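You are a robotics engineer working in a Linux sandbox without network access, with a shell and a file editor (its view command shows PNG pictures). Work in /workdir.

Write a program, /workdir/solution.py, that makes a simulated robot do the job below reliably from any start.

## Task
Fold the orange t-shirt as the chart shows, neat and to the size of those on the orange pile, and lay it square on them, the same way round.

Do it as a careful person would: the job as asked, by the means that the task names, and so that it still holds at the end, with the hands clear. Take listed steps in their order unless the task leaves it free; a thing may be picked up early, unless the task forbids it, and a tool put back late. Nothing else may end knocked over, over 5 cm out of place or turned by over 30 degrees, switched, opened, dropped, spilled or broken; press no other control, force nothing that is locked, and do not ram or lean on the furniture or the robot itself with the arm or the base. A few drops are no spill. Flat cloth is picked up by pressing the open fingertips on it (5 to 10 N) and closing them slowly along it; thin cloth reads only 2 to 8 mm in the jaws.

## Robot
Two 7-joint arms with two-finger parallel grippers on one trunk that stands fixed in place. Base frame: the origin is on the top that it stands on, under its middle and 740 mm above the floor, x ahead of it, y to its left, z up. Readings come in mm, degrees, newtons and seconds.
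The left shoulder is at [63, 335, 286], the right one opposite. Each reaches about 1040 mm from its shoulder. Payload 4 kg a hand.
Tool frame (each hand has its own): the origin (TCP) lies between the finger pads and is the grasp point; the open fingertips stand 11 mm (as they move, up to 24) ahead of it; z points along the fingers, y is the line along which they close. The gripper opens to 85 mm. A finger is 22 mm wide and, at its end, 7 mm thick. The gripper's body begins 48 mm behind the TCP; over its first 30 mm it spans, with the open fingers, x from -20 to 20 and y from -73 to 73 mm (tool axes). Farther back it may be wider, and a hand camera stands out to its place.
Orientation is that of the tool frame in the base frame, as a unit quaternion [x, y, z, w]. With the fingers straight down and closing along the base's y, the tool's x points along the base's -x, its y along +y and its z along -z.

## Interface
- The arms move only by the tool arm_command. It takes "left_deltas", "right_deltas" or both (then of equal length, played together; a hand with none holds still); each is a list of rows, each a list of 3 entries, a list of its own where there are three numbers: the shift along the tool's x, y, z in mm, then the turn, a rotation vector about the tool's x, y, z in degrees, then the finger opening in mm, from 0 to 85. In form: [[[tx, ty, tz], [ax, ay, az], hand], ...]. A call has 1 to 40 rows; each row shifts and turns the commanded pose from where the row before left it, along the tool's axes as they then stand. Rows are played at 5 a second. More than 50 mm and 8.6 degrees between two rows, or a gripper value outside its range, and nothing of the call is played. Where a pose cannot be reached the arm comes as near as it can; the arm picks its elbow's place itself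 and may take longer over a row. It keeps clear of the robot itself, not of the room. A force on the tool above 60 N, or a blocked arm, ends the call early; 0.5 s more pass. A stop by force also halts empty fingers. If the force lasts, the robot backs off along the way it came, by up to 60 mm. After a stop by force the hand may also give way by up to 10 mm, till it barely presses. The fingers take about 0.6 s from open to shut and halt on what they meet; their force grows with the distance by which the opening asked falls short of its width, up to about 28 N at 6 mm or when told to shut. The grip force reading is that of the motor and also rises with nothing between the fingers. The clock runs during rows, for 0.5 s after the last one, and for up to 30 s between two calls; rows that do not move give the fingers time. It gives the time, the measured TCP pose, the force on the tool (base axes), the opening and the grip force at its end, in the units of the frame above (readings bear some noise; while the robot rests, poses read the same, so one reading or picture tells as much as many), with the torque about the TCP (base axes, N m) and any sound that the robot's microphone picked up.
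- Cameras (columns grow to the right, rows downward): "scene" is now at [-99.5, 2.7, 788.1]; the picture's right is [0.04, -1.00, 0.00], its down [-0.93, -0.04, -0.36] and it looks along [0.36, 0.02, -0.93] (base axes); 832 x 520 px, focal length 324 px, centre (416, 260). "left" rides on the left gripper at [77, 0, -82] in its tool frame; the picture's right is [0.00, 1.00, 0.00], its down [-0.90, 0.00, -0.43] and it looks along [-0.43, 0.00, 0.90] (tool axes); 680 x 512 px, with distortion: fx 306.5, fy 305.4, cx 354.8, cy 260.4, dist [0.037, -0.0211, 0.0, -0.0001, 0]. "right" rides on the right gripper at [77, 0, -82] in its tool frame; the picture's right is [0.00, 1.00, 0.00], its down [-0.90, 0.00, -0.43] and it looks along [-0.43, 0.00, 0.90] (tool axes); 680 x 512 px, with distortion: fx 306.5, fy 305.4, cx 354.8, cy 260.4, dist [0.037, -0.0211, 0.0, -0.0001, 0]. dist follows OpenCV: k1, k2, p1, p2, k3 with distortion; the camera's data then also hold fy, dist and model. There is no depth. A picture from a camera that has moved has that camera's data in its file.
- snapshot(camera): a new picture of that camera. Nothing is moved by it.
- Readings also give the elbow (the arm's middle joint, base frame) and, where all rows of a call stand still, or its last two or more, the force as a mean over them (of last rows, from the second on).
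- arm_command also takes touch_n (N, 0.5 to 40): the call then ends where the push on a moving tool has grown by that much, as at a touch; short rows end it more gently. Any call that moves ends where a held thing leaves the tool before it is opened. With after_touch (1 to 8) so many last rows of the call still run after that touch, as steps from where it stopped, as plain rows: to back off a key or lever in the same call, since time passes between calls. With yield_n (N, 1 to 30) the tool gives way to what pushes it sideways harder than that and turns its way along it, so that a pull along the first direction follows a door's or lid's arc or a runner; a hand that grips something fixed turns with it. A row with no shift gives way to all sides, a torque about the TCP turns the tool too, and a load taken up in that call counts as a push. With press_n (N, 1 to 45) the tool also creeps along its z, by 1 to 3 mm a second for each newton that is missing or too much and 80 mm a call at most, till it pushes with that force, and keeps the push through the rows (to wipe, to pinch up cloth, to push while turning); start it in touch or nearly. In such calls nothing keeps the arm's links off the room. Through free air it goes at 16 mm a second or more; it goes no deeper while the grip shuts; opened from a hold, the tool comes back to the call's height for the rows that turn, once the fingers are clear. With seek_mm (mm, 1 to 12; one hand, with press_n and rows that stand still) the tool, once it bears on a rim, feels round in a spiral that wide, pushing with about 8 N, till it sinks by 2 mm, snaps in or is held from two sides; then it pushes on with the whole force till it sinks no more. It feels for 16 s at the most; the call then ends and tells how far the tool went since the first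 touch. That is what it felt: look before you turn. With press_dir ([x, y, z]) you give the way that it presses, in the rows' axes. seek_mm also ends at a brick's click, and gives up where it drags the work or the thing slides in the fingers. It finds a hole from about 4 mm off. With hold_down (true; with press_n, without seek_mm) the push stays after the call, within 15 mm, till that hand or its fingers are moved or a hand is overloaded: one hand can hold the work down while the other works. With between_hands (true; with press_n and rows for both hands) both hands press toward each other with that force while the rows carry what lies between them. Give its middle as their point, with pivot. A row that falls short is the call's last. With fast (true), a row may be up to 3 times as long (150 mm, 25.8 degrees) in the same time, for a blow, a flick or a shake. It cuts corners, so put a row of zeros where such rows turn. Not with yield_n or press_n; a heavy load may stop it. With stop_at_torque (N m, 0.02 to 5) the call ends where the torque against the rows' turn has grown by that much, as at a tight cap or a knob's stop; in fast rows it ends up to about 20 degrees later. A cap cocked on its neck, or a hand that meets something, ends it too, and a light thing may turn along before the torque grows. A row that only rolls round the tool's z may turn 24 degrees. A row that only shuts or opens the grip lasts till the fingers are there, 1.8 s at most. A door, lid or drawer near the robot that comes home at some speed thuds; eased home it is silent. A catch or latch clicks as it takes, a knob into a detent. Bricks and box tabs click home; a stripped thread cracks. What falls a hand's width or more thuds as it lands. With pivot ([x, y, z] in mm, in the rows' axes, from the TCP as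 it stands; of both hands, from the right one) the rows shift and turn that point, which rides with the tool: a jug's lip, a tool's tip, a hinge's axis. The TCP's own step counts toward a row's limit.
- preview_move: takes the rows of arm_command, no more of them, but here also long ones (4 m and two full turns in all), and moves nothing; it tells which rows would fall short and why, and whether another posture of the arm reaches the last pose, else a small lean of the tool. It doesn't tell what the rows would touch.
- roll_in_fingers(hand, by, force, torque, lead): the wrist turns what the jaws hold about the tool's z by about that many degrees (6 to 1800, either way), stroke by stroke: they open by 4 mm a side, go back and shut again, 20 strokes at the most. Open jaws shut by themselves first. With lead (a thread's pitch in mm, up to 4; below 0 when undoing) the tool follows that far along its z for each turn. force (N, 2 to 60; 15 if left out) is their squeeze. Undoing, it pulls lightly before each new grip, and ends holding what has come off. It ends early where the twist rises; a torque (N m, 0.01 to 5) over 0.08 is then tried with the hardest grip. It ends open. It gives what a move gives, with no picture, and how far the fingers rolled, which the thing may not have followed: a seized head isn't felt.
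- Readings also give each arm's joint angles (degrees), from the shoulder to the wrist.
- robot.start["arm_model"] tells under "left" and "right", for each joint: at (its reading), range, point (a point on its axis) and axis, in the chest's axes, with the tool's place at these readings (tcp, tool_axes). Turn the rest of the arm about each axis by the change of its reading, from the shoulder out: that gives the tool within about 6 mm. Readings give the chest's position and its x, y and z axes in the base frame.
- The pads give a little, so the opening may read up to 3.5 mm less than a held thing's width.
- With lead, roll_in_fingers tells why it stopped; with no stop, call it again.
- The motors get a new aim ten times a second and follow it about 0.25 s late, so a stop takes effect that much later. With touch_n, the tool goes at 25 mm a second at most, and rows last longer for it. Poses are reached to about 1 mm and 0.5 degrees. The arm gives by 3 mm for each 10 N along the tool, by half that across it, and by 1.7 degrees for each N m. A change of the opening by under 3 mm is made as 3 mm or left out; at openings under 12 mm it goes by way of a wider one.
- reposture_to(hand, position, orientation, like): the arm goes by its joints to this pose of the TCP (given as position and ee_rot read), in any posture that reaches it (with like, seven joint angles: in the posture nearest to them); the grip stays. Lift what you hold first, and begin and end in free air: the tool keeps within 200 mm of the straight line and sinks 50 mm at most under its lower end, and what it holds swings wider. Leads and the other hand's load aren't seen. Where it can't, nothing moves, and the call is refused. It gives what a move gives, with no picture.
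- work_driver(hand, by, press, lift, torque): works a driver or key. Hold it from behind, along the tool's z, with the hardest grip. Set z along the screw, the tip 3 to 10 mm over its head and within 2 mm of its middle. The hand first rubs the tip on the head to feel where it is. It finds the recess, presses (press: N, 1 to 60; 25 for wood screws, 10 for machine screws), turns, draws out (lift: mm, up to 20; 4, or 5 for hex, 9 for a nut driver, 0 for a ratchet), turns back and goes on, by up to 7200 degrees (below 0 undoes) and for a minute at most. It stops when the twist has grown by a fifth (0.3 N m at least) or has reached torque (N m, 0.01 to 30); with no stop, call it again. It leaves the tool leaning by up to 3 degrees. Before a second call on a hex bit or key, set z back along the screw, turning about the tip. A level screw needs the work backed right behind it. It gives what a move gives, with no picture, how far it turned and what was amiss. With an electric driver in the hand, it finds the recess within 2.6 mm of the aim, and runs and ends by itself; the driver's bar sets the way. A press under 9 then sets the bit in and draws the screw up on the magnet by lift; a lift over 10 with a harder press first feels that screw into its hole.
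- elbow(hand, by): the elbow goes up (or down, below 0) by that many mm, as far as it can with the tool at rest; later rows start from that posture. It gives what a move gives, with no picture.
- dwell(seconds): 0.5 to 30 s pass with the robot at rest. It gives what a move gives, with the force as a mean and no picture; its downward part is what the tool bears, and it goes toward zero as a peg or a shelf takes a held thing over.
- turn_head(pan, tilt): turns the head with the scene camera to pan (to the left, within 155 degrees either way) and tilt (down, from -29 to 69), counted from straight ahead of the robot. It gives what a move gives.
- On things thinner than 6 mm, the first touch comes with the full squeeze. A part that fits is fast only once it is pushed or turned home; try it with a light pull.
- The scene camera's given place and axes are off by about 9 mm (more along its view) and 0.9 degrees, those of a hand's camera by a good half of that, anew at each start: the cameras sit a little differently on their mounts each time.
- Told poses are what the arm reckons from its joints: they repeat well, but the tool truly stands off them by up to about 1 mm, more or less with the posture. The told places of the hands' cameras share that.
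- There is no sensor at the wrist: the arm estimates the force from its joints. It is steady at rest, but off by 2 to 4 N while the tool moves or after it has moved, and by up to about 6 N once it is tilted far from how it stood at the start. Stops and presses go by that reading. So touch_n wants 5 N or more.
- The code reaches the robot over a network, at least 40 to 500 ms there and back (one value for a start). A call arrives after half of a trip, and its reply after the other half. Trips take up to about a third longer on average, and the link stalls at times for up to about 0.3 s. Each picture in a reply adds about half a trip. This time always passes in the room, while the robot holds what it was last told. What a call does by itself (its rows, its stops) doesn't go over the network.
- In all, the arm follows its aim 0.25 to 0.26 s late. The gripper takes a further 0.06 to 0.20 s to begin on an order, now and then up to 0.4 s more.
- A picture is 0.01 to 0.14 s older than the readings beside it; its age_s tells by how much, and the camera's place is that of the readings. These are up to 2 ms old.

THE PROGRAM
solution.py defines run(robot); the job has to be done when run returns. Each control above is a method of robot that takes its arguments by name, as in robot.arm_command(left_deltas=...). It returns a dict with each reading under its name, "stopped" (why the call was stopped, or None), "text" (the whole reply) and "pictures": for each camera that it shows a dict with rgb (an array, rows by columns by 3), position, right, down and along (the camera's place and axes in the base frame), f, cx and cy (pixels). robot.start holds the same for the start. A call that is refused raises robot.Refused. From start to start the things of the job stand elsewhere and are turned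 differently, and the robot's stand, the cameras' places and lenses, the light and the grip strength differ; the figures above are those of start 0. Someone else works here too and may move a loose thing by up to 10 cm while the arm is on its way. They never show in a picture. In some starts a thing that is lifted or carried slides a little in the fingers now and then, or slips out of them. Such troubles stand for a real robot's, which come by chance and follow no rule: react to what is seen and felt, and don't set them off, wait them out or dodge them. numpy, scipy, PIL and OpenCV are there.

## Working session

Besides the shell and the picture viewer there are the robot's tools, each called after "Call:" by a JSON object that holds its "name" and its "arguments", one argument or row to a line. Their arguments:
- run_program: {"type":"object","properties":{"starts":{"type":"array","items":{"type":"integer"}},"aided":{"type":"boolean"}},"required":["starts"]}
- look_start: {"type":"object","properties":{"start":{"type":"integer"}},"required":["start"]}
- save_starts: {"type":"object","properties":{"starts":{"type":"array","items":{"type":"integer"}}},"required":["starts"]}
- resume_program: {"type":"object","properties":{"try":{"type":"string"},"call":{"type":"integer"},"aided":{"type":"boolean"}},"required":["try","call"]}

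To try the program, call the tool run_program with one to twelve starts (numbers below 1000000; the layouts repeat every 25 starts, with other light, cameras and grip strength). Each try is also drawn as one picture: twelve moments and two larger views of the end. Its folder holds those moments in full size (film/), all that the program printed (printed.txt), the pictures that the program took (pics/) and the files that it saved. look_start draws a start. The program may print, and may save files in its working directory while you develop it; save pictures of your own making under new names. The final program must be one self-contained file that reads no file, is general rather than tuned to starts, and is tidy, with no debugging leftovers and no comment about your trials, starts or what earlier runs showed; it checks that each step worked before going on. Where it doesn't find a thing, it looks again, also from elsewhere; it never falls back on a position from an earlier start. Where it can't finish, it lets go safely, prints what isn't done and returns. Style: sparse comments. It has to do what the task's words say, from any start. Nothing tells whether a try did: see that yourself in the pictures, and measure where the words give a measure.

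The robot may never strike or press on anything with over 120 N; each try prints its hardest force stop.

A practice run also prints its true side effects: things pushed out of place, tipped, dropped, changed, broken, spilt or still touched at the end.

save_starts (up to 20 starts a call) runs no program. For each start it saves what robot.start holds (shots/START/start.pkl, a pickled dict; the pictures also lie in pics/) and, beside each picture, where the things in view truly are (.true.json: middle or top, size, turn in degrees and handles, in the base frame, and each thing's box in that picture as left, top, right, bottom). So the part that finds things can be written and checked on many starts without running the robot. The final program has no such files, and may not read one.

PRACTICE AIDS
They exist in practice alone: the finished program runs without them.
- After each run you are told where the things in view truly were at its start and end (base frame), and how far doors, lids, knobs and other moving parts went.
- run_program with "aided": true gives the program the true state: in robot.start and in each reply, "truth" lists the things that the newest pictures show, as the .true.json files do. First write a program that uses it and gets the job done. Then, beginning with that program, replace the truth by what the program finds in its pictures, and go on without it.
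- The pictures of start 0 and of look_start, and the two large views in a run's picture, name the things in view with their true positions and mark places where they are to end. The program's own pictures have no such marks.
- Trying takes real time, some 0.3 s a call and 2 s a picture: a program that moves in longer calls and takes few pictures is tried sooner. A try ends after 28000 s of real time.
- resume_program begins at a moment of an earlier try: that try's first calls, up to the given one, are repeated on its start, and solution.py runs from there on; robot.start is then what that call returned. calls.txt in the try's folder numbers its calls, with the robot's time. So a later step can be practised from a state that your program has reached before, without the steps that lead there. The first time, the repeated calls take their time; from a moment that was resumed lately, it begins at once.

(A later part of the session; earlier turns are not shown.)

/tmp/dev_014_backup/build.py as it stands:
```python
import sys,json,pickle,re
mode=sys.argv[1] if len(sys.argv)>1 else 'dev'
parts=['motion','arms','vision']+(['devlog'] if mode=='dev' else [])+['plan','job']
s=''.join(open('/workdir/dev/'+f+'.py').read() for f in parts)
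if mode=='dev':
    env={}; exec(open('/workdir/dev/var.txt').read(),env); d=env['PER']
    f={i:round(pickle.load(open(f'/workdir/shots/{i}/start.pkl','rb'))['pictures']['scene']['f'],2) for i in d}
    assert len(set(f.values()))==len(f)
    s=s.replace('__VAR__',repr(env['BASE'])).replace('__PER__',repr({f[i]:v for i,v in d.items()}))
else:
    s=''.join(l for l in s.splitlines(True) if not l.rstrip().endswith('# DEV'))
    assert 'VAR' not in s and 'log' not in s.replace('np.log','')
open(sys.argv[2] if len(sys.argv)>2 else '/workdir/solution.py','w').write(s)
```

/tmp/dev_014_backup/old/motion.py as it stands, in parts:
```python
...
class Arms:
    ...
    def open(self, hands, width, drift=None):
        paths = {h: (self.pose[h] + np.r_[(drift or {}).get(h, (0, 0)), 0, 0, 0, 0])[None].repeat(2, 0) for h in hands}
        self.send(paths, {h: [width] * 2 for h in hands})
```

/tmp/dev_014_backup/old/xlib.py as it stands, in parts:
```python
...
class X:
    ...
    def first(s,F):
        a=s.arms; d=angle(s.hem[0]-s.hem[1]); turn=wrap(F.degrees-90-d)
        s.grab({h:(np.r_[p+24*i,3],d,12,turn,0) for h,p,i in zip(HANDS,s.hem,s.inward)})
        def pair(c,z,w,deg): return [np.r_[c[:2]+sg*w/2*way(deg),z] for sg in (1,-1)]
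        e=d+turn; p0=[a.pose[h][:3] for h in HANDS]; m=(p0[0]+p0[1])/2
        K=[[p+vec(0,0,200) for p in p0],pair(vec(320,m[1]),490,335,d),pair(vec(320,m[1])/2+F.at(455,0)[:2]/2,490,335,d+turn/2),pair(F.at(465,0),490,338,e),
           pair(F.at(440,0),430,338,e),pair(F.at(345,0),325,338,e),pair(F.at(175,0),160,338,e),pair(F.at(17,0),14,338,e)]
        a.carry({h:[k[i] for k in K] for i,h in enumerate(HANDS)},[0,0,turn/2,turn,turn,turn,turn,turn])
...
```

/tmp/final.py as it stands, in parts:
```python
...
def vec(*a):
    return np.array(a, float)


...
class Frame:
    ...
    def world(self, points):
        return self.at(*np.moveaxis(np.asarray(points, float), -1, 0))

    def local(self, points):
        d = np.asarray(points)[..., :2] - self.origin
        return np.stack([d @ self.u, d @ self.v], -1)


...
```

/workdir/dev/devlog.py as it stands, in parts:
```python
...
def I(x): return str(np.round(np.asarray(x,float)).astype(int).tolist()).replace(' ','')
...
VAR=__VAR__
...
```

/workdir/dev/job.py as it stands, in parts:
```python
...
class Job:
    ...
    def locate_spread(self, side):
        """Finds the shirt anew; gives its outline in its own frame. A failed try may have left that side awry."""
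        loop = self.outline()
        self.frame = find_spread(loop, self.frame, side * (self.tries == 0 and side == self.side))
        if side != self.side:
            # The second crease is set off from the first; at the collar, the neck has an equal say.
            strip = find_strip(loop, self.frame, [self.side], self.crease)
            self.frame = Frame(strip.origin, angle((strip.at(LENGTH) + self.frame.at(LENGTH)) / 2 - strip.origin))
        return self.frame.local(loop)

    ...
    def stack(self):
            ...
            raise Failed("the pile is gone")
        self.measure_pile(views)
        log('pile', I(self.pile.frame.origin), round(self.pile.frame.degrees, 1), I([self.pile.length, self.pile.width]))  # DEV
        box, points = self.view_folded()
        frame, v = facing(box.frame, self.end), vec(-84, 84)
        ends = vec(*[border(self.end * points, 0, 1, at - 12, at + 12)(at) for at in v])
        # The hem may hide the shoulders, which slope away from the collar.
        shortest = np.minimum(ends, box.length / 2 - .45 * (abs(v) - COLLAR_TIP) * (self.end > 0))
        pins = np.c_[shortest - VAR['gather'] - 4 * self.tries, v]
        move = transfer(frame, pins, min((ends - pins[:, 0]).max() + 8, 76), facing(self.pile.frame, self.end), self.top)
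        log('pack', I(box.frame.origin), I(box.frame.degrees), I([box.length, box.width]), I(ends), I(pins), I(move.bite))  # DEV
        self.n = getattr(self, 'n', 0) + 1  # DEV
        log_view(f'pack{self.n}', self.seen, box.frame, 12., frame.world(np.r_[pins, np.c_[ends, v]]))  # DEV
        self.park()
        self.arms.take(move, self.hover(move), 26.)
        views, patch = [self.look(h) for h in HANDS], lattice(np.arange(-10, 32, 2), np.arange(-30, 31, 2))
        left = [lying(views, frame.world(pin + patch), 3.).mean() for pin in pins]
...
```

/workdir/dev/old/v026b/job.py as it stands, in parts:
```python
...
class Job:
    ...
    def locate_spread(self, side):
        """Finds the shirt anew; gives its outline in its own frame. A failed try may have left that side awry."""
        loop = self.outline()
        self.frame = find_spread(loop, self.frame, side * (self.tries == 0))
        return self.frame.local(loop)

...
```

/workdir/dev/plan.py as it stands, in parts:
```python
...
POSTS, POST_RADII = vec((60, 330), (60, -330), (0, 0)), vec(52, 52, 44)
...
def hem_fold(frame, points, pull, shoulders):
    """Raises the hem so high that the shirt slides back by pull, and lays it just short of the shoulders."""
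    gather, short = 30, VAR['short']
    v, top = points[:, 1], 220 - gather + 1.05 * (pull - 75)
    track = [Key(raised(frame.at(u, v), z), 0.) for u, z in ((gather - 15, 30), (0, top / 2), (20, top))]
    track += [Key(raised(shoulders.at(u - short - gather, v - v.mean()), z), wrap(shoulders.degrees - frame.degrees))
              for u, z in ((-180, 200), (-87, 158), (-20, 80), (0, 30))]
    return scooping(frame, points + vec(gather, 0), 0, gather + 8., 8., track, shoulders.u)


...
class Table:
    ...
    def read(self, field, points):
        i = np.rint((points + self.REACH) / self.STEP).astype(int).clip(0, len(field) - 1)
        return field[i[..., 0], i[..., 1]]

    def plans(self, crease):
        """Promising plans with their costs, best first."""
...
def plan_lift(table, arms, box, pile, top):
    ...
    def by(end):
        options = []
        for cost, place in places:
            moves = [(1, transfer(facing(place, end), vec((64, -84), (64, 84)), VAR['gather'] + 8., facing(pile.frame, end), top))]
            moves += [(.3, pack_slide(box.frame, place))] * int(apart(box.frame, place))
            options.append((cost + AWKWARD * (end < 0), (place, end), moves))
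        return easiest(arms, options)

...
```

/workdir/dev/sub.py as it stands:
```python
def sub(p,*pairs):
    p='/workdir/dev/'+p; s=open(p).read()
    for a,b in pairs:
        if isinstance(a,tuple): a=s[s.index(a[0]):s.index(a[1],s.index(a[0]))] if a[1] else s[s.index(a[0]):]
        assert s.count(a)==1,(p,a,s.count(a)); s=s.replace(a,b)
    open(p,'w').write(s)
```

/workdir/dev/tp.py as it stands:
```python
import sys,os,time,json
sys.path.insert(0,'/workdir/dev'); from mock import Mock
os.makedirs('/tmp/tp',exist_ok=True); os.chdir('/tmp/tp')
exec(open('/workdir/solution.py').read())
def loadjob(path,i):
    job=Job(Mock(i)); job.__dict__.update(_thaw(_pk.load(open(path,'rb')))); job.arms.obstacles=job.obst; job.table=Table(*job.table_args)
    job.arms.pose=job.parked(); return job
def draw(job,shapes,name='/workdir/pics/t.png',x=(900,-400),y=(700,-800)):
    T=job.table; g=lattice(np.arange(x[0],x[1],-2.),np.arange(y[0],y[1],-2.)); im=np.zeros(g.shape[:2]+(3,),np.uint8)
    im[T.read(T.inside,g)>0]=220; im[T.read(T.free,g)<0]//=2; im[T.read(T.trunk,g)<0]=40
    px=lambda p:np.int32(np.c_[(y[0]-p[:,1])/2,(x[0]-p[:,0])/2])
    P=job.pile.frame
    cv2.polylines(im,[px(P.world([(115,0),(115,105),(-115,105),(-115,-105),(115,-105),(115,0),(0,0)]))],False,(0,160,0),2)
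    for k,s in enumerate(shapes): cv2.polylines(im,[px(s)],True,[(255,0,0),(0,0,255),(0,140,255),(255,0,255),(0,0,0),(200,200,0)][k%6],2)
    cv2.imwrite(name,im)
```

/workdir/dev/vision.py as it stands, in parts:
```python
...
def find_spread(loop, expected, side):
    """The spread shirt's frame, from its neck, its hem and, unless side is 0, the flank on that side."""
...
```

View /workdir/pics/t.png

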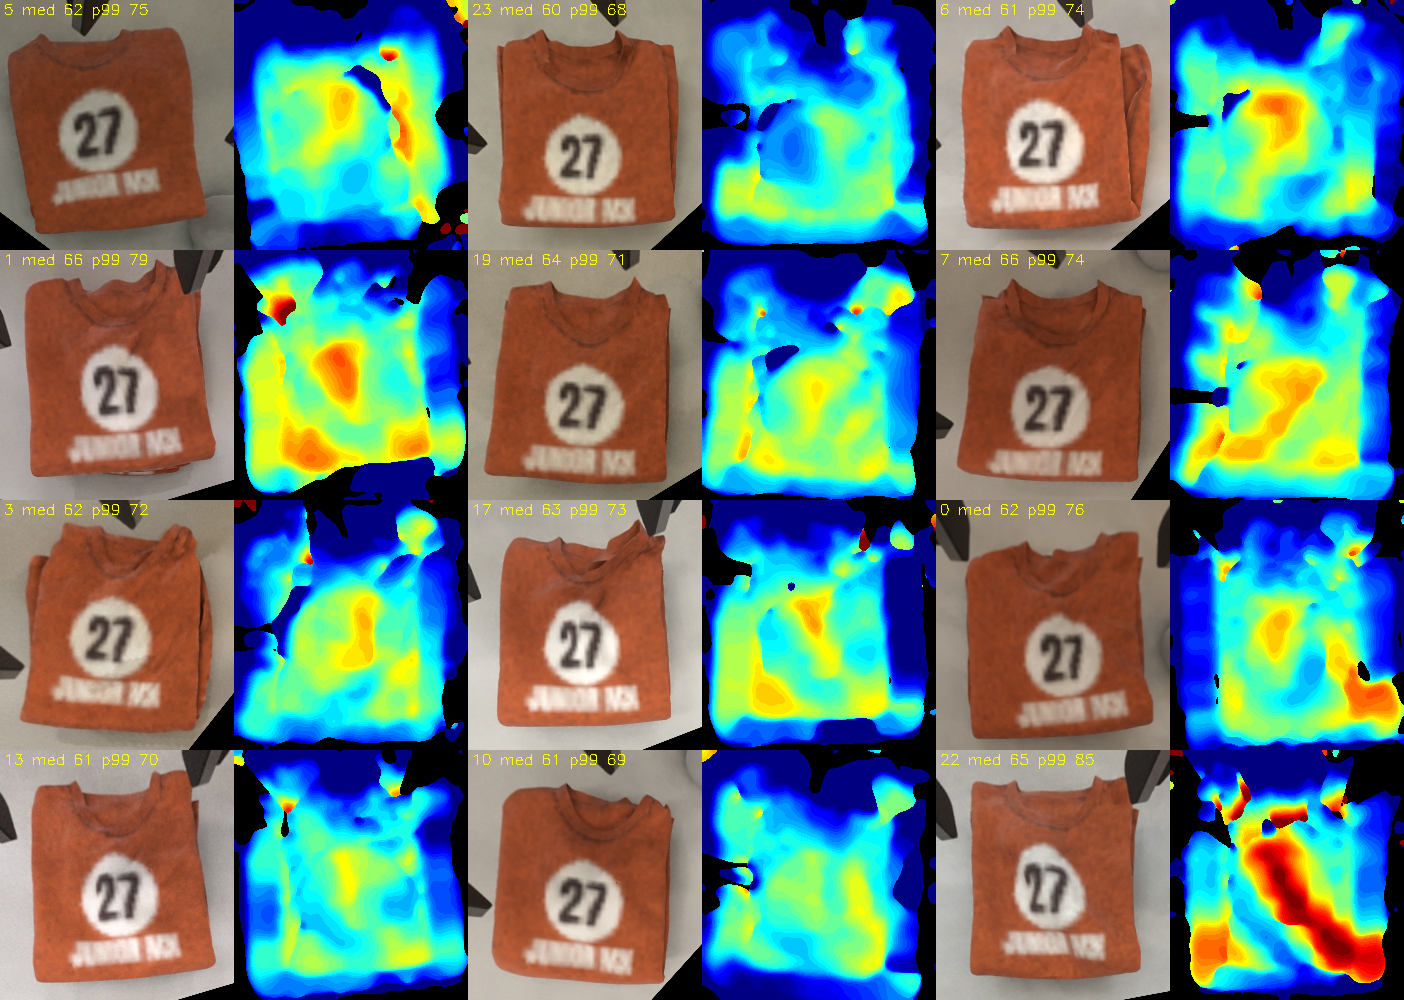

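```bash
cd /workdir && python3 - <<'EOF'
exec(open('/workdir/dev/sub.py').read())
sub('plan.py',
 ("gather, short = 30, VAR['short']","gather, short = 30, 26"),
 ("VAR['gather'] + 8., facing","59., facing"),
)
sub('job.py',
 (("        self.frame = find_spread(loop, self.frame, side * (self.tries == 0 and","        return self.frame.local(loop)"),"        self.frame = find_spread(loop, self.frame, side * (self.tries == 0))\n"),
 ("shortest - VAR['gather'] - 4 * self.tries","shortest - (51 if self.end > 0 else 42) - 4 * self.tries"),
)
open('/workdir/dev/var.txt','w').write("BASE={}\nPER={}\n")
EOF
python3 dev/build.py; cat > /tmp/m.py <<'EOF'
import sys
src=open('/workdir/dev/tp.py').read(); exec(src)
for run,s in (('029',3),('029',6),('029',23),('027',141),('029',0),('029',19),('029',5)):
    import glob
    job=loadjob(glob.glob(f'/workdir/runs/{run}_start{s}/state_spread*.pkl')[0],s%25)
    def show(side,first,second):
        far=vec((10,176),(20,176),(355,262),(350,299))*vec(1,-side)
        crease=second.local(POSTS[2])[1]*side-job.crease
        return f'{side} {I(np.r_[first.origin,first.degrees])} {I(np.r_[second.origin,second.degrees])} inside {I(job.edge.local(second.world(far))[:,0])} post-to-crease {crease:.0f} post u {second.local(POSTS[2])[0]:.0f}'
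    print(s,show(job.side,job.first,job.second))
    for c,*p in job.table.plans(job.crease)[:3]: print('     ',I(c),show(*p))
EOF
python3 /tmp/m.py
```

```text
3 -1 [69,248,312] [46,189,304] inside [-3,-1,-23,-61] post-to-crease 38 post u 131
      955 -1 [69,248,312] [46,189,304] inside [-3,-1,-23,-61] post-to-crease 38 post u 131
      1200 -1 [92,239,308] [75,176,296] inside [-7,-4,23,-14] post-to-crease 39 post u 125
      1421 -1 [116,219,304] [96,168,288] inside [-6,-1,73,37] post-to-crease 38 post u 130
6 -1 [69,248,312] [46,189,304] inside [-8,-6,-27,-64] post-to-crease 38 post u 131
      1230 -1 [69,248,312] [46,189,304] inside [-8,-6,-27,-64] post-to-crease 38 post u 131
      1468 -1 [92,229,308] [75,176,296] inside [-11,-8,19,-17] post-to-crease 39 post u 125
      1708 -1 [92,229,308] [106,148,288] inside [-3,2,76,41] post-to-crease 41 post u 108
23 -1 [69,248,312] [46,189,304] inside [-5,-4,-26,-63] post-to-crease 38 post u 131
      1072 -1 [69,248,312] [46,189,304] inside [-5,-4,-26,-63] post-to-crease 38 post u 131
      1301 -1 [92,229,308] [75,176,296] inside [-9,-6,20,-16] post-to-crease 39 post u 125
      1565 -1 [92,229,308] [96,168,288] inside [-8,-4,70,35] post-to-crease 38 post u 130
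141 1 [473,-187,136] [413,-257,136] inside [45,45,-34,-71] post-to-crease -1 post u 475
      938 -1 [69,248,312] [46,189,304] inside [-4,-2,-24,-61] post-to-crease 40 post u 131
      1050 1 [473,-187,136] [413,-257,136] inside [45,45,-34,-71] post-to-crease -1 post u 475
      1170 -1 [92,239,308] [75,176,296] inside [-8,-4,22,-15] post-to-crease 41 post u 125
0 1 [252,-166,100] [198,-183,104] inside [16,18,16,-21] post-to-crease 43 post u 225
      176 1 [252,-166,100] [198,-183,104] inside [16,18,16,-21] post-to-crease 43 post u 225
      185 -1 [245,159,264] [192,196,260] inside [19,21,-6,-43] post-to-crease 49 post u 227
      219 1 [228,-180,92] [175,-209,96] inside [33,34,-16,-53] post-to-crease 47 post u 226
19 -1 [252,166,260] [198,183,256] inside [15,17,15,-22] post-to-crease 43 post u 225
      176 1 [252,-166,100] [198,-183,104] inside [15,17,15,-22] post-to-crease 43 post u 225
      187 -1 [252,166,260] [198,183,256] inside [15,17,15,-22] post-to-crease 43 post u 225
      225 -1 [228,180,268] [175,209,264] inside [32,33,-17,-55] post-to-crease 47 post u 226
5 1 [205,169,276] [172,233,284] inside [85,88,86,49] post-to-crease -329 post u 184
      227 1 [205,169,276] [205,169,276] inside [113,114,64,27] post-to-crease -327 post u 146
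      297 -1 [195,199,276] [175,209,276] inside [433,434,555,591] post-to-crease 90 post u 189
      303 1 [205,169,276] [228,160,268] inside [134,134,37,0] post-to-crease -328 post u 168
```

```bash
cd /workdir && ls dev && cat dev/var.txt && wc -l dev/*.py && cat dev/arms.py
```

```text
arms.py
brief.sh
build.py
crease.py
devlog.py
dry.py
dry2.sh
e2.py
e3.py
e4.py
exp.py
fin.py
fitcol.py
five.pkl
fk.py
foot.py
grid.py
grips.py
hang.py
job.py
layouts.json
loc.py
mkexp.sh
mock.py
mont.py
motion.py
old
orth.py
plan.py
probe.py
refus.py
sides.py
stereo.py
sub.py
sweep.py
tp.py
tplan.py
util.py
var.txt
vision.py
BASE={}
PER={}
   410 dev/arms.py
    13 dev/build.py
    18 dev/crease.py
    93 dev/devlog.py
    59 dev/dry.py
    50 dev/e2.py
    20 dev/e3.py
    20 dev/e4.py
    53 dev/exp.py
    13 dev/fin.py
    19 dev/fitcol.py
    23 dev/fk.py
    37 dev/foot.py
    18 dev/grid.py
    15 dev/grips.py
    13 dev/hang.py
   376 dev/job.py
    14 dev/loc.py
    33 dev/mock.py
    11 dev/mont.py
   167 dev/motion.py
    14 dev/orth.py
   271 dev/plan.py
    33 dev/probe.py
    13 dev/refus.py
    19 dev/sides.py
    19 dev/stereo.py
     6 dev/sub.py
    18 dev/sweep.py
    15 dev/tp.py
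    28 dev/tplan.py
    21 dev/util.py
   269 dev/vision.py
  2201 total


def relax(wish, weight, obstacles, spare, guess, firm=1.):
    """Bends a two-hand path (knots by 12) as little as it takes to be reachable and clear."""
    n = len(wish)
    diff = np.diff(np.eye(n), axis=0)
    smooth = np.kron(diff.T @ diff, np.diag(np.tile([.12, .12, .12, .3, .35, .35], 2) ** 2))
    spring = smooth + np.diag(weight.ravel() ** 2)
    probes = np.r_[np.zeros((1, 12)), .05 * np.eye(12)]

    def cost(x):
        d = (x - wish).ravel()
        return d @ spring @ d + ((firm * strain(x[1:], obstacles, spare)) ** 2).sum()

    x, best = guess, cost(guess)
    for _ in range(25):
        if best < 1e-3:
            break
        r = firm * strain(x[:, None] + probes, obstacles, spare)
        r[0] = 0
        jac = (r[:, 1:] - r[:, :1]) / .05
        hess = spring.copy()
        for i in range(n):
            hess[12 * i:12 * i + 12, 12 * i:12 * i + 12] += jac[i] @ jac[i].T
        grad = spring @ (x - wish).ravel() + (jac @ r[:, 0, :, None]).ravel()
        step = -np.linalg.solve(hess, grad).reshape(n, 12)
        step *= min(1, 40 / max(abs(step).max(), 1e-9))
        trials = ((cost(x + k * step), x + k * step) for k in (1, .4, .15, .05))
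        lower, trial = next((t for t in trials if t[0] < best), (None, None))
        if trial is None:
            break
        x, gain, best = trial, best - lower, lower
        if gain < .003 * best:
            break
    return x, best + 2 * (strain(rows_of(x), obstacles) ** 2).sum()


def choose_leans(path, weight, obstacles, spare, turns):
    """Gives each hand in turn the smoothest run of leans that is reachable and clear."""
    jump = .25 * ((LEANS[:, None] - LEANS) ** 2).sum(-1)
    path = path.copy()
    for i in turns:
        own, other = slice(6 * i, 6 * i + 6), slice(6 - 6 * i, 12 - 6 * i)
        poses = path[:, None, own].repeat(len(LEANS), 1)
        poses[..., 4:] = LEANS
        balls, over = arm_strain(HANDS[i], poses, obstacles, spare)
        clash = pair_strain(balls, arm_shape(HANDS[1 - i], path[:, None, other])[0], spare)
        pull = (LEANS - path[:, None, own][..., 4:]) * weight[:, None, own][..., 4:]
        cost = (over ** 2).sum(-1) + .3 * (clash ** 2).sum(-1) + (pull ** 2).sum(-1)
        for k in range(1, len(path)):
            cost[k] += (cost[k - 1] + jump).min(1)
        pick = cost[-1].argmin()
        for k in range(len(path) - 1, 0, -1):
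            if weight[k, own][4] < 5:
                path[k, own] = poses[k, pick]
            pick = (cost[k - 1] + jump[pick]).argmin()
    return path


def detour(start, goal, obstacles):
    """The best chain of random stops between two poses of both hands."""
    rng = np.random.default_rng(0)
    share, stray = (rng.choice(values, (700, 2)).repeat(6, 1) for values in ((0, 0, .5, 1, 1), (0, 1, 1)))
    stops = start + share * (goal - start) + stray * rng.normal(0, np.tile([110, 110, 90, 40, 15, 15], 2), (700, 12))
    stops[:, 2::6] = stops[:, 2::6].clip(100, 480)
    stops = rng.permutation(np.unique(stops, axis=0))
    stops = np.vstack([start, goal, stops[np.argsort(strain(stops, obstacles, 5.).max(-1), kind="stable")[:56]]])
    i, j = np.triu_indices(len(stops), 1)
    samples = stops[i, None] + np.linspace(.04, .96, 12)[:, None] * (stops[j] - stops[i])[:, None]
    graph = np.zeros((len(stops),) * 2)
    graph[i, j] = 1 + knots(stops[j] - stops[i]) * (1 + (strain(samples, obstacles) ** 2).sum(-1).mean(-1) / 30)
    onward, chain = dijkstra(graph, False, 1, True)[1], [0]
    while onward[chain[-1]] != 1:
        chain.append(onward[chain[-1]])
    return stops[chain[1:]]


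def rows_of(path, mm=46.):
    """A two-hand path in even steps that fit the rows of a command."""
    clock = np.r_[0, np.cumsum(knots(np.diff(path, axis=0), mm, 7.8) + 1e-6)]
    ticks = np.linspace(0, clock[-1], int(np.ceil(clock[-1])) + 1)[1:]
    return np.stack([np.interp(ticks, clock, column) for column in path.T], -1)


def knots(change, mm=60., degrees=25.):
    """How many steps of that size a change of both hands' poses takes."""
    d = change.reshape(change.shape[:-1] + (2, 6))
    return np.maximum((norm(d[..., :3]) + .4 * norm(d[..., 4:])) / mm, norm(d[..., 3:]) / degrees).max(-1)


# ---------------------------------------------------------------- motion

# How firmly each number of a pose is kept.
FIXED = vec(30, 30, 30, 30, 30, 30)
ON_TRACK = vec(5, 5, 5, .4, .2, .2)
WIPING = vec(.7, .7, 8, .2, .4, .4)
ROUGHLY = vec(.4, .4, 3, .1, .2, .2)
PARKED = vec(.3, .3, .3, .02, .1, .1)
LOOSE = vec(.06, .06, .08, .03, .05, .05)

# A pinch: where it ends, the direction in which the fingers close, and by how much that may be off.
Grip = namedtuple("Grip", "point closing slack")
# A moment of a carry: a point for each grip, and how far the cloth has turned since the pinch.
Key = namedtuple("Key", "points turn")
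# Two grips, the fingers' opening for them, the track from there and the direction in which the cloth is laid.
# In a scoop the hand leans by that angle: the inner finger pins the layers, the outer one ploughs along the table.
Move = namedtuple("Move", "grips bite track onward scoop", defaults=[np.zeros(2), 0.])
LAY_LEAN, PUSH, EMPTY = 15., 7.5, .9


def plough(move, grip):
    """How the hand moves while its fingers close."""
    half = move.bite / 2 * (move.scoop > 0)
    return np.r_[half * way(grip.closing), -max(2, half * np.sin(np.radians(move.scoop)) - 2.5)]


class Arms:
    def __init__(self, robot):
        self.robot, self.obstacles, self.trail, self.outward = robot, [], [], np.zeros(2)
        self.pose, self.opening, self.holding = {}, {}, {}
        self.hook = None  # DEV
        self.read(robot.start)
        for h in HANDS:
            width = robot.start[h + "_gripper_width"]
            self.opening[h] = min(width, 85.) if width > 12 else 0.

    def read(self, reply):
        self.reply = reply
        for h in HANDS:
            rot = Rotation.from_quat(reply[h + "_ee_rot"])
            z = rot.apply([0, 0, 1])
            lean = unit(z[:2]) * np.degrees(np.arccos(np.clip(-z[2], -1, 1)))
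            x = (Rotation.from_rotvec(np.radians([-lean[1], lean[0], 0])) * rot).apply([-1, 0, 0])
            tip = reply[h + "_position"] + TCP_TO_TIP * z
            roll = reply[h + "_joint angles"][6] * (-1 if h == "left" else 1)
            near = heading(h, tip - WRIST_TO_TIP * z) + 180 + roll
            self.pose[h] = np.r_[tip, near + wrap(angle(x) - near), lean]

    def deltas(self, hand, path, widths):
        poses = np.vstack([self.pose[hand], path])
        axes = tool_axes(poses)
        back = np.swapaxes(axes[:-1], 1, 2)
        shifts = (back @ np.diff(poses[:, :3] - TCP_TO_TIP * axes[..., 2], axis=0)[..., None])[..., 0]
        turns = Rotation.from_matrix(back @ axes[1:]).as_rotvec(degrees=True)
        shifts *= np.minimum(1, 49.9 / norm(shifts).clip(1))[:, None]
        turns *= np.minimum(1, 8.55 / norm(turns).clip(1))[:, None]
        return [[s.tolist(), t.tolist(), float(w)] for s, t, w in zip(shifts, turns, widths)]

    def send(self, paths, openings=None, **options):
        """Plays up to 40 poses for each hand in paths; tells whether the hands got there."""
        widths = {h: (openings or {}).get(h, [self.opening[h]] * len(path)) for h, path in paths.items()}
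        rows = {h + "_deltas": self.deltas(h, path, widths[h]) for h, path in paths.items()}
        self.read(self.robot.arm_command(**rows, **options))
        self.opening.update({h: widths[h][-1] for h in paths})
        log_move(self, paths)  # DEV
        return not self.reply["stopped"] and all(
            norm(self.pose[h][:3] - path[-1, :3]) < 12 and norm(self.pose[h][3:] - path[-1, 3:]) < 8
            for h, path in paths.items())

    def both(self):
        return np.r_[self.pose["left"], self.pose["right"]]

    def route(self, ways, spare=0., poses=None, firm=False):
        """ways: for each moving hand, a list of (pose, weight). Returns knots, their legs and the cost."""
        poses = poses or self.pose
        wish, weight, legs = [np.r_[poses["left"], poses["right"]]], [np.r_[FIXED, FIXED]], [0]
        last = weight[0]
        for i in range(max(map(len, ways.values()))):
            aims = [ways[h][i] if h in ways else (poses[h], FIXED) for h in HANDS]
            goal, hold = (np.concatenate(part) for part in zip(*aims))
            start = wish[-1]
            n = int(np.ceil(max(knots(goal - start), .01)))
            for k in range(1, n + 1):
                wish.append(start + (goal - start) * k / n)
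                weight.append(hold if k == n else np.minimum(hold, last))
                legs.append(i)
            last = hold
        wish, weight, legs = np.array(wish), np.array(weight), np.array(legs)
        task = wish, weight, self.obstacles, spare
        path, cost = relax(*task, wish)
        for turns in ((0, 1), (1, 0), (0, 1, 0, 1), (1, 0, 1, 0))[:4 if firm else 2]:
            if cost > 200:
                path, cost = min((path, cost), relax(*task, choose_leans(*task, turns)), key=lambda found: found[1])
        if firm and strain(rows_of(path, 25.), self.obstacles, spare).max() > 2:
            a, b = ((np.arange(2 * len(path) - 1) + k) // 2 for k in (0, 1))
            task = (wish[a] + wish[b]) / 2, np.minimum(weight[a], weight[b]), self.obstacles, spare
            path, legs = relax(*task, (path[a] + path[b]) / 2, 6.)[0], legs[b]
        return path, legs, cost

    def follow(self, ways, step=46., opening=None, leave=0):
        """Plays all but the last `leave` legs. If the arms fall short, it plans anew: with more room, then skipping a leg."""
        for spare, skip in ((2., 0), (7., 0), (14., 0), (7., 1), (7., 1)):
            ways = {h: w[min(skip, len(w) - 1 - leave):] for h, w in ways.items()}
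            path, legs, _ = self.route(ways, spare, firm=True)
            path = path[legs <= legs[-1] - leave]
            rows = rows_of(path, step)
            log_plan(rows, self.obstacles)  # DEV
            swing = max(np.ptp(heading(h, wrist_of(rows[:, 6 * i:6 * i + 6]))) for i, h in enumerate(HANDS))
            for part in np.array_split(rows, int(max(len(rows) / 40.5, min(swing / 60, len(rows) / 6))) + 1):
                paths = {h: part[:, 6 * i:6 * i + 6] for i, h in enumerate(HANDS) if h in ways}
                arrived = self.send(paths, {h: [w] * len(part) for h, w in (opening or {}).items()})
                self.raise_elbows()
                self.trail += list(part[:knots(part - self.both()).argmin() + 1][::-3][::-1])
                if not arrived:
                    break
            else:
                return True
            knot = knots(path - self.both()).argmin()
            ways = {h: w[legs[min(knot + 1, len(path) - 1)]:] for h, w in ways.items()}
        return False

    def travel(self, goals, opening=None, hold=FIXED):
        """Empty hands go up, across and down to their goals; by a detour, if they would meet."""
        rise, goal = self.both(), np.concatenate([goals[h] for h in HANDS])
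        over, high = goal.copy(), np.minimum(rise, goal)[2::6].clip(100)
        rise[2::6], over[2::6] = np.maximum(high, rise[2::6]), np.maximum(high, goal[2::6])

        def ways(stops):
            chain = [(rise, ROUGHLY), *((stop, LOOSE) for stop in stops), (over, np.minimum(hold, ROUGHLY)), (goal, hold)]
            return {h: [(poses[6 * i:6 * i + 6], weight) for poses, weight in chain] for i, h in enumerate(HANDS)}

        def worst(choice):
            return strain(rows_of(self.route(choice)[0]), self.obstacles).max()

        middle = (rise + over) / 2
        middle[2::6] += (.2 * norm((over - rise).reshape(2, 6)[:, :2])).clip(None, 60)
        choice = ways([middle])
        if worst(choice) > 7:
            choice = min(choice, ways(detour(rise, over, self.obstacles)), key=worst)
            log('   detour', len(choice['left']))  # DEV
        return self.follow(choice, opening=opening)

    def drift(self, hand):
        return norm(self.reply[hand + "_elbow"] - arm_shape(hand, self.pose[hand])[0][ELBOW])

    def raise_elbows(self):
        """The elbows lag sideways in long swings, and then get in the other arm's way."""
        for h in HANDS:
            if self.drift(h) > 60 and self.pose[h][2] > 45:
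                before = self.drift(h), self.reply['time']  # DEV
                self.read(self.robot.elbow(hand=h, by=300))
                log('   elbow', h, I([before[0], self.drift(h)]), '%.1f' % (self.reply['time'] - before[1]), I(self.reply[h + '_joint angles']))  # DEV

    def unwind(self):
        """Brings the shoulder joints back to the middle of their ranges; the hands have to be in free air."""
        for h, sign in zip(HANDS, (-1, 1)):
            joints = self.reply[h + "_joint angles"]
            if abs(joints[2]) > 12 or joints[1] < 0:
                ahead = heading(h, self.pose[h])
                like = [sign * ahead, 20, 0, 100, 0, 60, sign * (self.pose[h][3] - ahead - 180)]
                with suppress(self.robot.Refused):
                    self.read(self.robot.reposture_to(
                        hand=h, position=self.reply[h + "_position"], orientation=self.reply[h + "_ee_rot"],
                        like=[float(q) for q in like]))

    def stances(self, hand, move, i, yaw):
        """The hand's best poses with their costs, at the start of grip i and at each key."""
        grip = move.grips[i]
        off, lean = lattice(np.linspace(-grip.slack, grip.slack, 3), np.arange(-44, 45, 4)).reshape(-1, 2).T
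        # Leaning, the fingertips touch with a corner.
        corner = 11 * np.cos(np.radians(lean)) * np.clip(lean / 10, -1, 1)
        ahead = way(yaw + off)
        poses = np.c_[grip.point[:2] - plough(move, grip)[:2] + ahead * corner[:, None],
                      grip.point[2] + 11 * abs(np.sin(np.radians(lean))), yaw + off,
                      ahead * lean[:, None] + move.scoop * way(grip.closing + off)]
        sets = [(poses, (lean / (2.5 if move.scoop else 4)) ** 2 + (5 * off / grip.slack) ** 2 + ((yaw - self.pose[hand][3]) / 60) ** 2)]
        for key in move.track:
            easy = heading(hand, key.points[i]) + 180
            twisted = np.clip(yaw + key.turn, easy - 145, easy + 145)
            poses = np.c_[np.tile(np.r_[key.points[i], twisted], (len(LEANS), 1)), LEANS]
            sets.append((poses, (norm(LEANS) / 12) ** 2 + ((twisted - yaw - key.turn) / 4) ** 2))
        found = []
        for poses, cost in sets:
            balls, over = arm_strain(hand, poses, self.obstacles)
            cost = cost + (over ** 2).sum(-1)
            keep = np.argsort(cost)[:36]
            found.append((poses[keep], balls[keep], cost[keep]))
        return found

    def holds(self, move, count):
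        """The best ways for the two hands to take two grips, judged at each key by itself: (cost, poses)."""
        options = {}
        for h, (i, grip) in product(HANDS, enumerate(move.grips)):
            ahead = heading(h, grip.point) + 180
            yaws = ahead + wrap(grip.closing + 90 - ahead) + 180 * np.arange(-2, 3)
            options[h, i] = [self.stances(h, move, i, yaw) for yaw in yaws if abs(yaw - ahead) < 200]
        pairs = [(sum(s[2][0] for s in a + b), hands, a, b) for hands in (HANDS, HANDS[::-1])
                 for a, b in product(options[hands[0], 0], options[hands[1], 1])]
        found = []
        for least, hands, a, b in sorted(pairs, key=lambda pair: pair[0]):
            if len(found) >= count and least > found[count - 1][0]:
                break
            costs = [p[2][:, None] + q[2] + (pair_strain(p[1][:, None], q[1], 12.) ** 2).sum(-1) for p, q in zip(a, b)]
            i, j = np.unravel_index(costs[0].argmin(), costs[0].shape)
            found.append((sum(c.min() for c in costs), dict(zip(hands, (a[0][0][i], b[0][0][j])))))
            found.sort(key=lambda hold: hold[0])
        return found[:count]

    def choose(self, move):
        """The cost and the hands' poses, in the grips' order, from which they can best follow the track."""
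        best = (np.inf, None)
        for cost, poses in self.holds(move, 5):
            if cost < best[0]:
                ways = self.along(self.grasp(poses, move), move, poses)
                best = min(best, (cost + self.route(ways, 0., poses)[2], poses), key=lambda hold: hold[0])
        return best

    @staticmethod
    def grasp(poses, move):
        return {h: (pose[3], pose[:2] + plough(move, grip)[:2] - grip.point[:2])
                for (h, pose), grip in zip(poses.items(), move.grips)}

    @staticmethod
    def along(holding, move, poses):
        """The ways of holding hands through the track's keys; they end leaning back toward the laid cloth."""
        ways = {}
        for i, (h, (yaw, offset)) in enumerate(holding.items()):
            leans = np.linspace(poses[h][4:], -LAY_LEAN * move.onward, len(move.track) + 1)[1:]
            ways[h] = [(np.r_[Frame(key.points[i], key.turn).at(*offset), key.points[i, 2], yaw + key.turn, lean], ON_TRACK)
                       for key, lean in zip(move.track, leans)]
        return ways

    def hover(self, move):
        """Brings the open fingers over the grips; gives the poses at the cloth."""
        poses = self.choose(move)[1]
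        log('take', I(self.choose(move)[0]) if 0 else '', {h: I(p) for h, p in poses.items()})  # DEV
        if not self.travel({h: p + vec(0, 0, 50, 0, 0, 0) for h, p in poses.items()}, dict.fromkeys(poses, move.bite)):
            raise Failed("the hands could not get over the cloth")
        return poses

    def descend(self, poses):
        if not self.follow({h: [(p + vec(0, 0, 1, 0, 0, 0), FIXED)] for h, p in poses.items()}, 25.):
            raise Failed("the hands could not get down to the cloth")

    def push(self, move, poses):
        """Presses the fingertips on the cloth, and keeps the push all along the track."""
        self.descend(poses)
        path = self.route(self.along(self.grasp(poses, move), move, poses), 4., firm=True)[0]
        rows = np.r_[np.tile(self.both(), (6, 1)), rows_of(path, 15.)][:40]
        rows[:, 2::6] = rows[0, 2::6]
        log_plan(rows, self.obstacles)  # DEV
        self.send({h: rows[:, 6 * i:6 * i + 6] for i, h in enumerate(HANDS)}, press_n=PUSH)

    def take(self, move, poses, step):
        """Presses the open fingertips on the cloth, closes them slowly and lifts it to the first key."""
        self.descend(poses)
        closing = vec(1, 1, 1, .8, .6, .4, .2, 0, 0, 0)
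        self.send({h: self.pose[h] + np.outer(1 - closing, np.r_[plough(move, grip), 0, 0, 0])
                   for h, grip in zip(poses, move.grips)}, {h: move.bite * closing for h in poses}, press_n=PUSH)
        self.holding, self.outward = self.grasp(poses, move), -way(move.grips[0].closing)
        self.trail = [self.both() + np.tile([0, 0, 14, 0, 0, 0], 2)]
        if min(self.held()) < EMPTY:
            raise Failed("the fingers missed the cloth")
        self.carry(move, step, 0, 1)

    def held(self):
        return [self.reply[h + "_gripper_width"] for h in self.holding]

    def carry(self, move, step, start=1, stop=None):
        """Follows that part of the track. On the last part, a hand that loses the cloth just goes along."""
        ways = self.along(self.holding, move._replace(track=move.track[start:]), self.pose)
        if stop is None and move.onward.any():
            # A hand that has to lean forward wraps cloth round its finger, so it stops short.
            for h, end in zip(HANDS, self.route(ways)[0][-1].reshape(2, 6)):
                for pose, _ in ways[h][-2:]:
                    pose[:3] += max(end[4:] @ move.onward - 10, 0) * np.r_[-.6 * move.onward, .3]
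        leave = len(move.track[stop:]) if stop else 0
        if not self.follow(ways, step, leave=leave) and any(norm(self.pose[h][:3] - ways[h][-1 - leave][0][:3]) > 30 for h in ways):
            raise Failed("a hand fell short")
        if stop and min(self.held()) < EMPTY:
            raise Failed("the cloth slipped from the fingers")

    def lay(self, move, step, start=1):
        self.carry(move, step, start)
        self.hook and self.hook()  # DEV
        self.let_go(move.onward, move.track[-1].points[:, 2] - 6, max(move.bite - 8, 42))

    def put_back(self):
        """Lays what the hands still hold down where they took it."""
        if self.holding:
            self.follow({h: [(poses[6 * i:6 * i + 6], ON_TRACK) for poses in self.trail[::-1]]
                         for i, h in enumerate(HANDS)}, 26.)
            self.let_go(self.outward, (18., 18.))

    def let_go(self, onward=np.zeros(2), levels=(0., 0.), sweep=42.):
        """Opens the fingers; sweeping on at its level, each hand's hinder finger wipes the pinched end flat."""
        width = 20 + 2 * min(max(self.held(), default=0), 8)
        levels, self.holding = dict(zip(self.holding, levels)), {}
        if levels and not onward.any():
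            self.send({h: np.tile(self.pose[h], (2, 1)) for h in levels}, {h: [36.] * 2 for h in levels})
        elif levels:
            self.follow(self.wiping(levels, (width / 2 - 3) * onward, width)[0], 9., dict.fromkeys(levels, width))
            ways, ends = self.wiping(levels, sweep * onward, width)
            # Fingers that have to point forward would shovel the cloth along, so they back out instead.
            for h in levels:
                if ends[h][4:] @ onward > 24:
                    log('   back out', h)  # DEV
                    ways[h] = [(self.pose[h] - np.r_[50 * tool_axes(self.pose[h])[:, 2], 0, 0, 0], WIPING)]
            self.follow(ways, 14.)

    def wiping(self, levels, shift, width):
        """The ways and end poses for that shift, with the hinder fingertips level however the hands have to lean."""
        ways = {h: [(self.pose[h] + np.r_[shift, 0, 0, 0, 0], WIPING)] for h in levels}
        for _ in range(2):
            ends = dict(zip(HANDS, self.route(ways, 2.)[0][-1].reshape(2, 6)))
            for h, level in levels.items():
                axes = tool_axes(ends[h])
                dip = (width / 2 + 7) * axes[2, 1] * np.sign(axes[:2, 1] @ shift)
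                ways[h][0][0][2] = level + 11 * abs(axes[2, 0]) + max(dip, -dip - 10)
        return ways, ends
```

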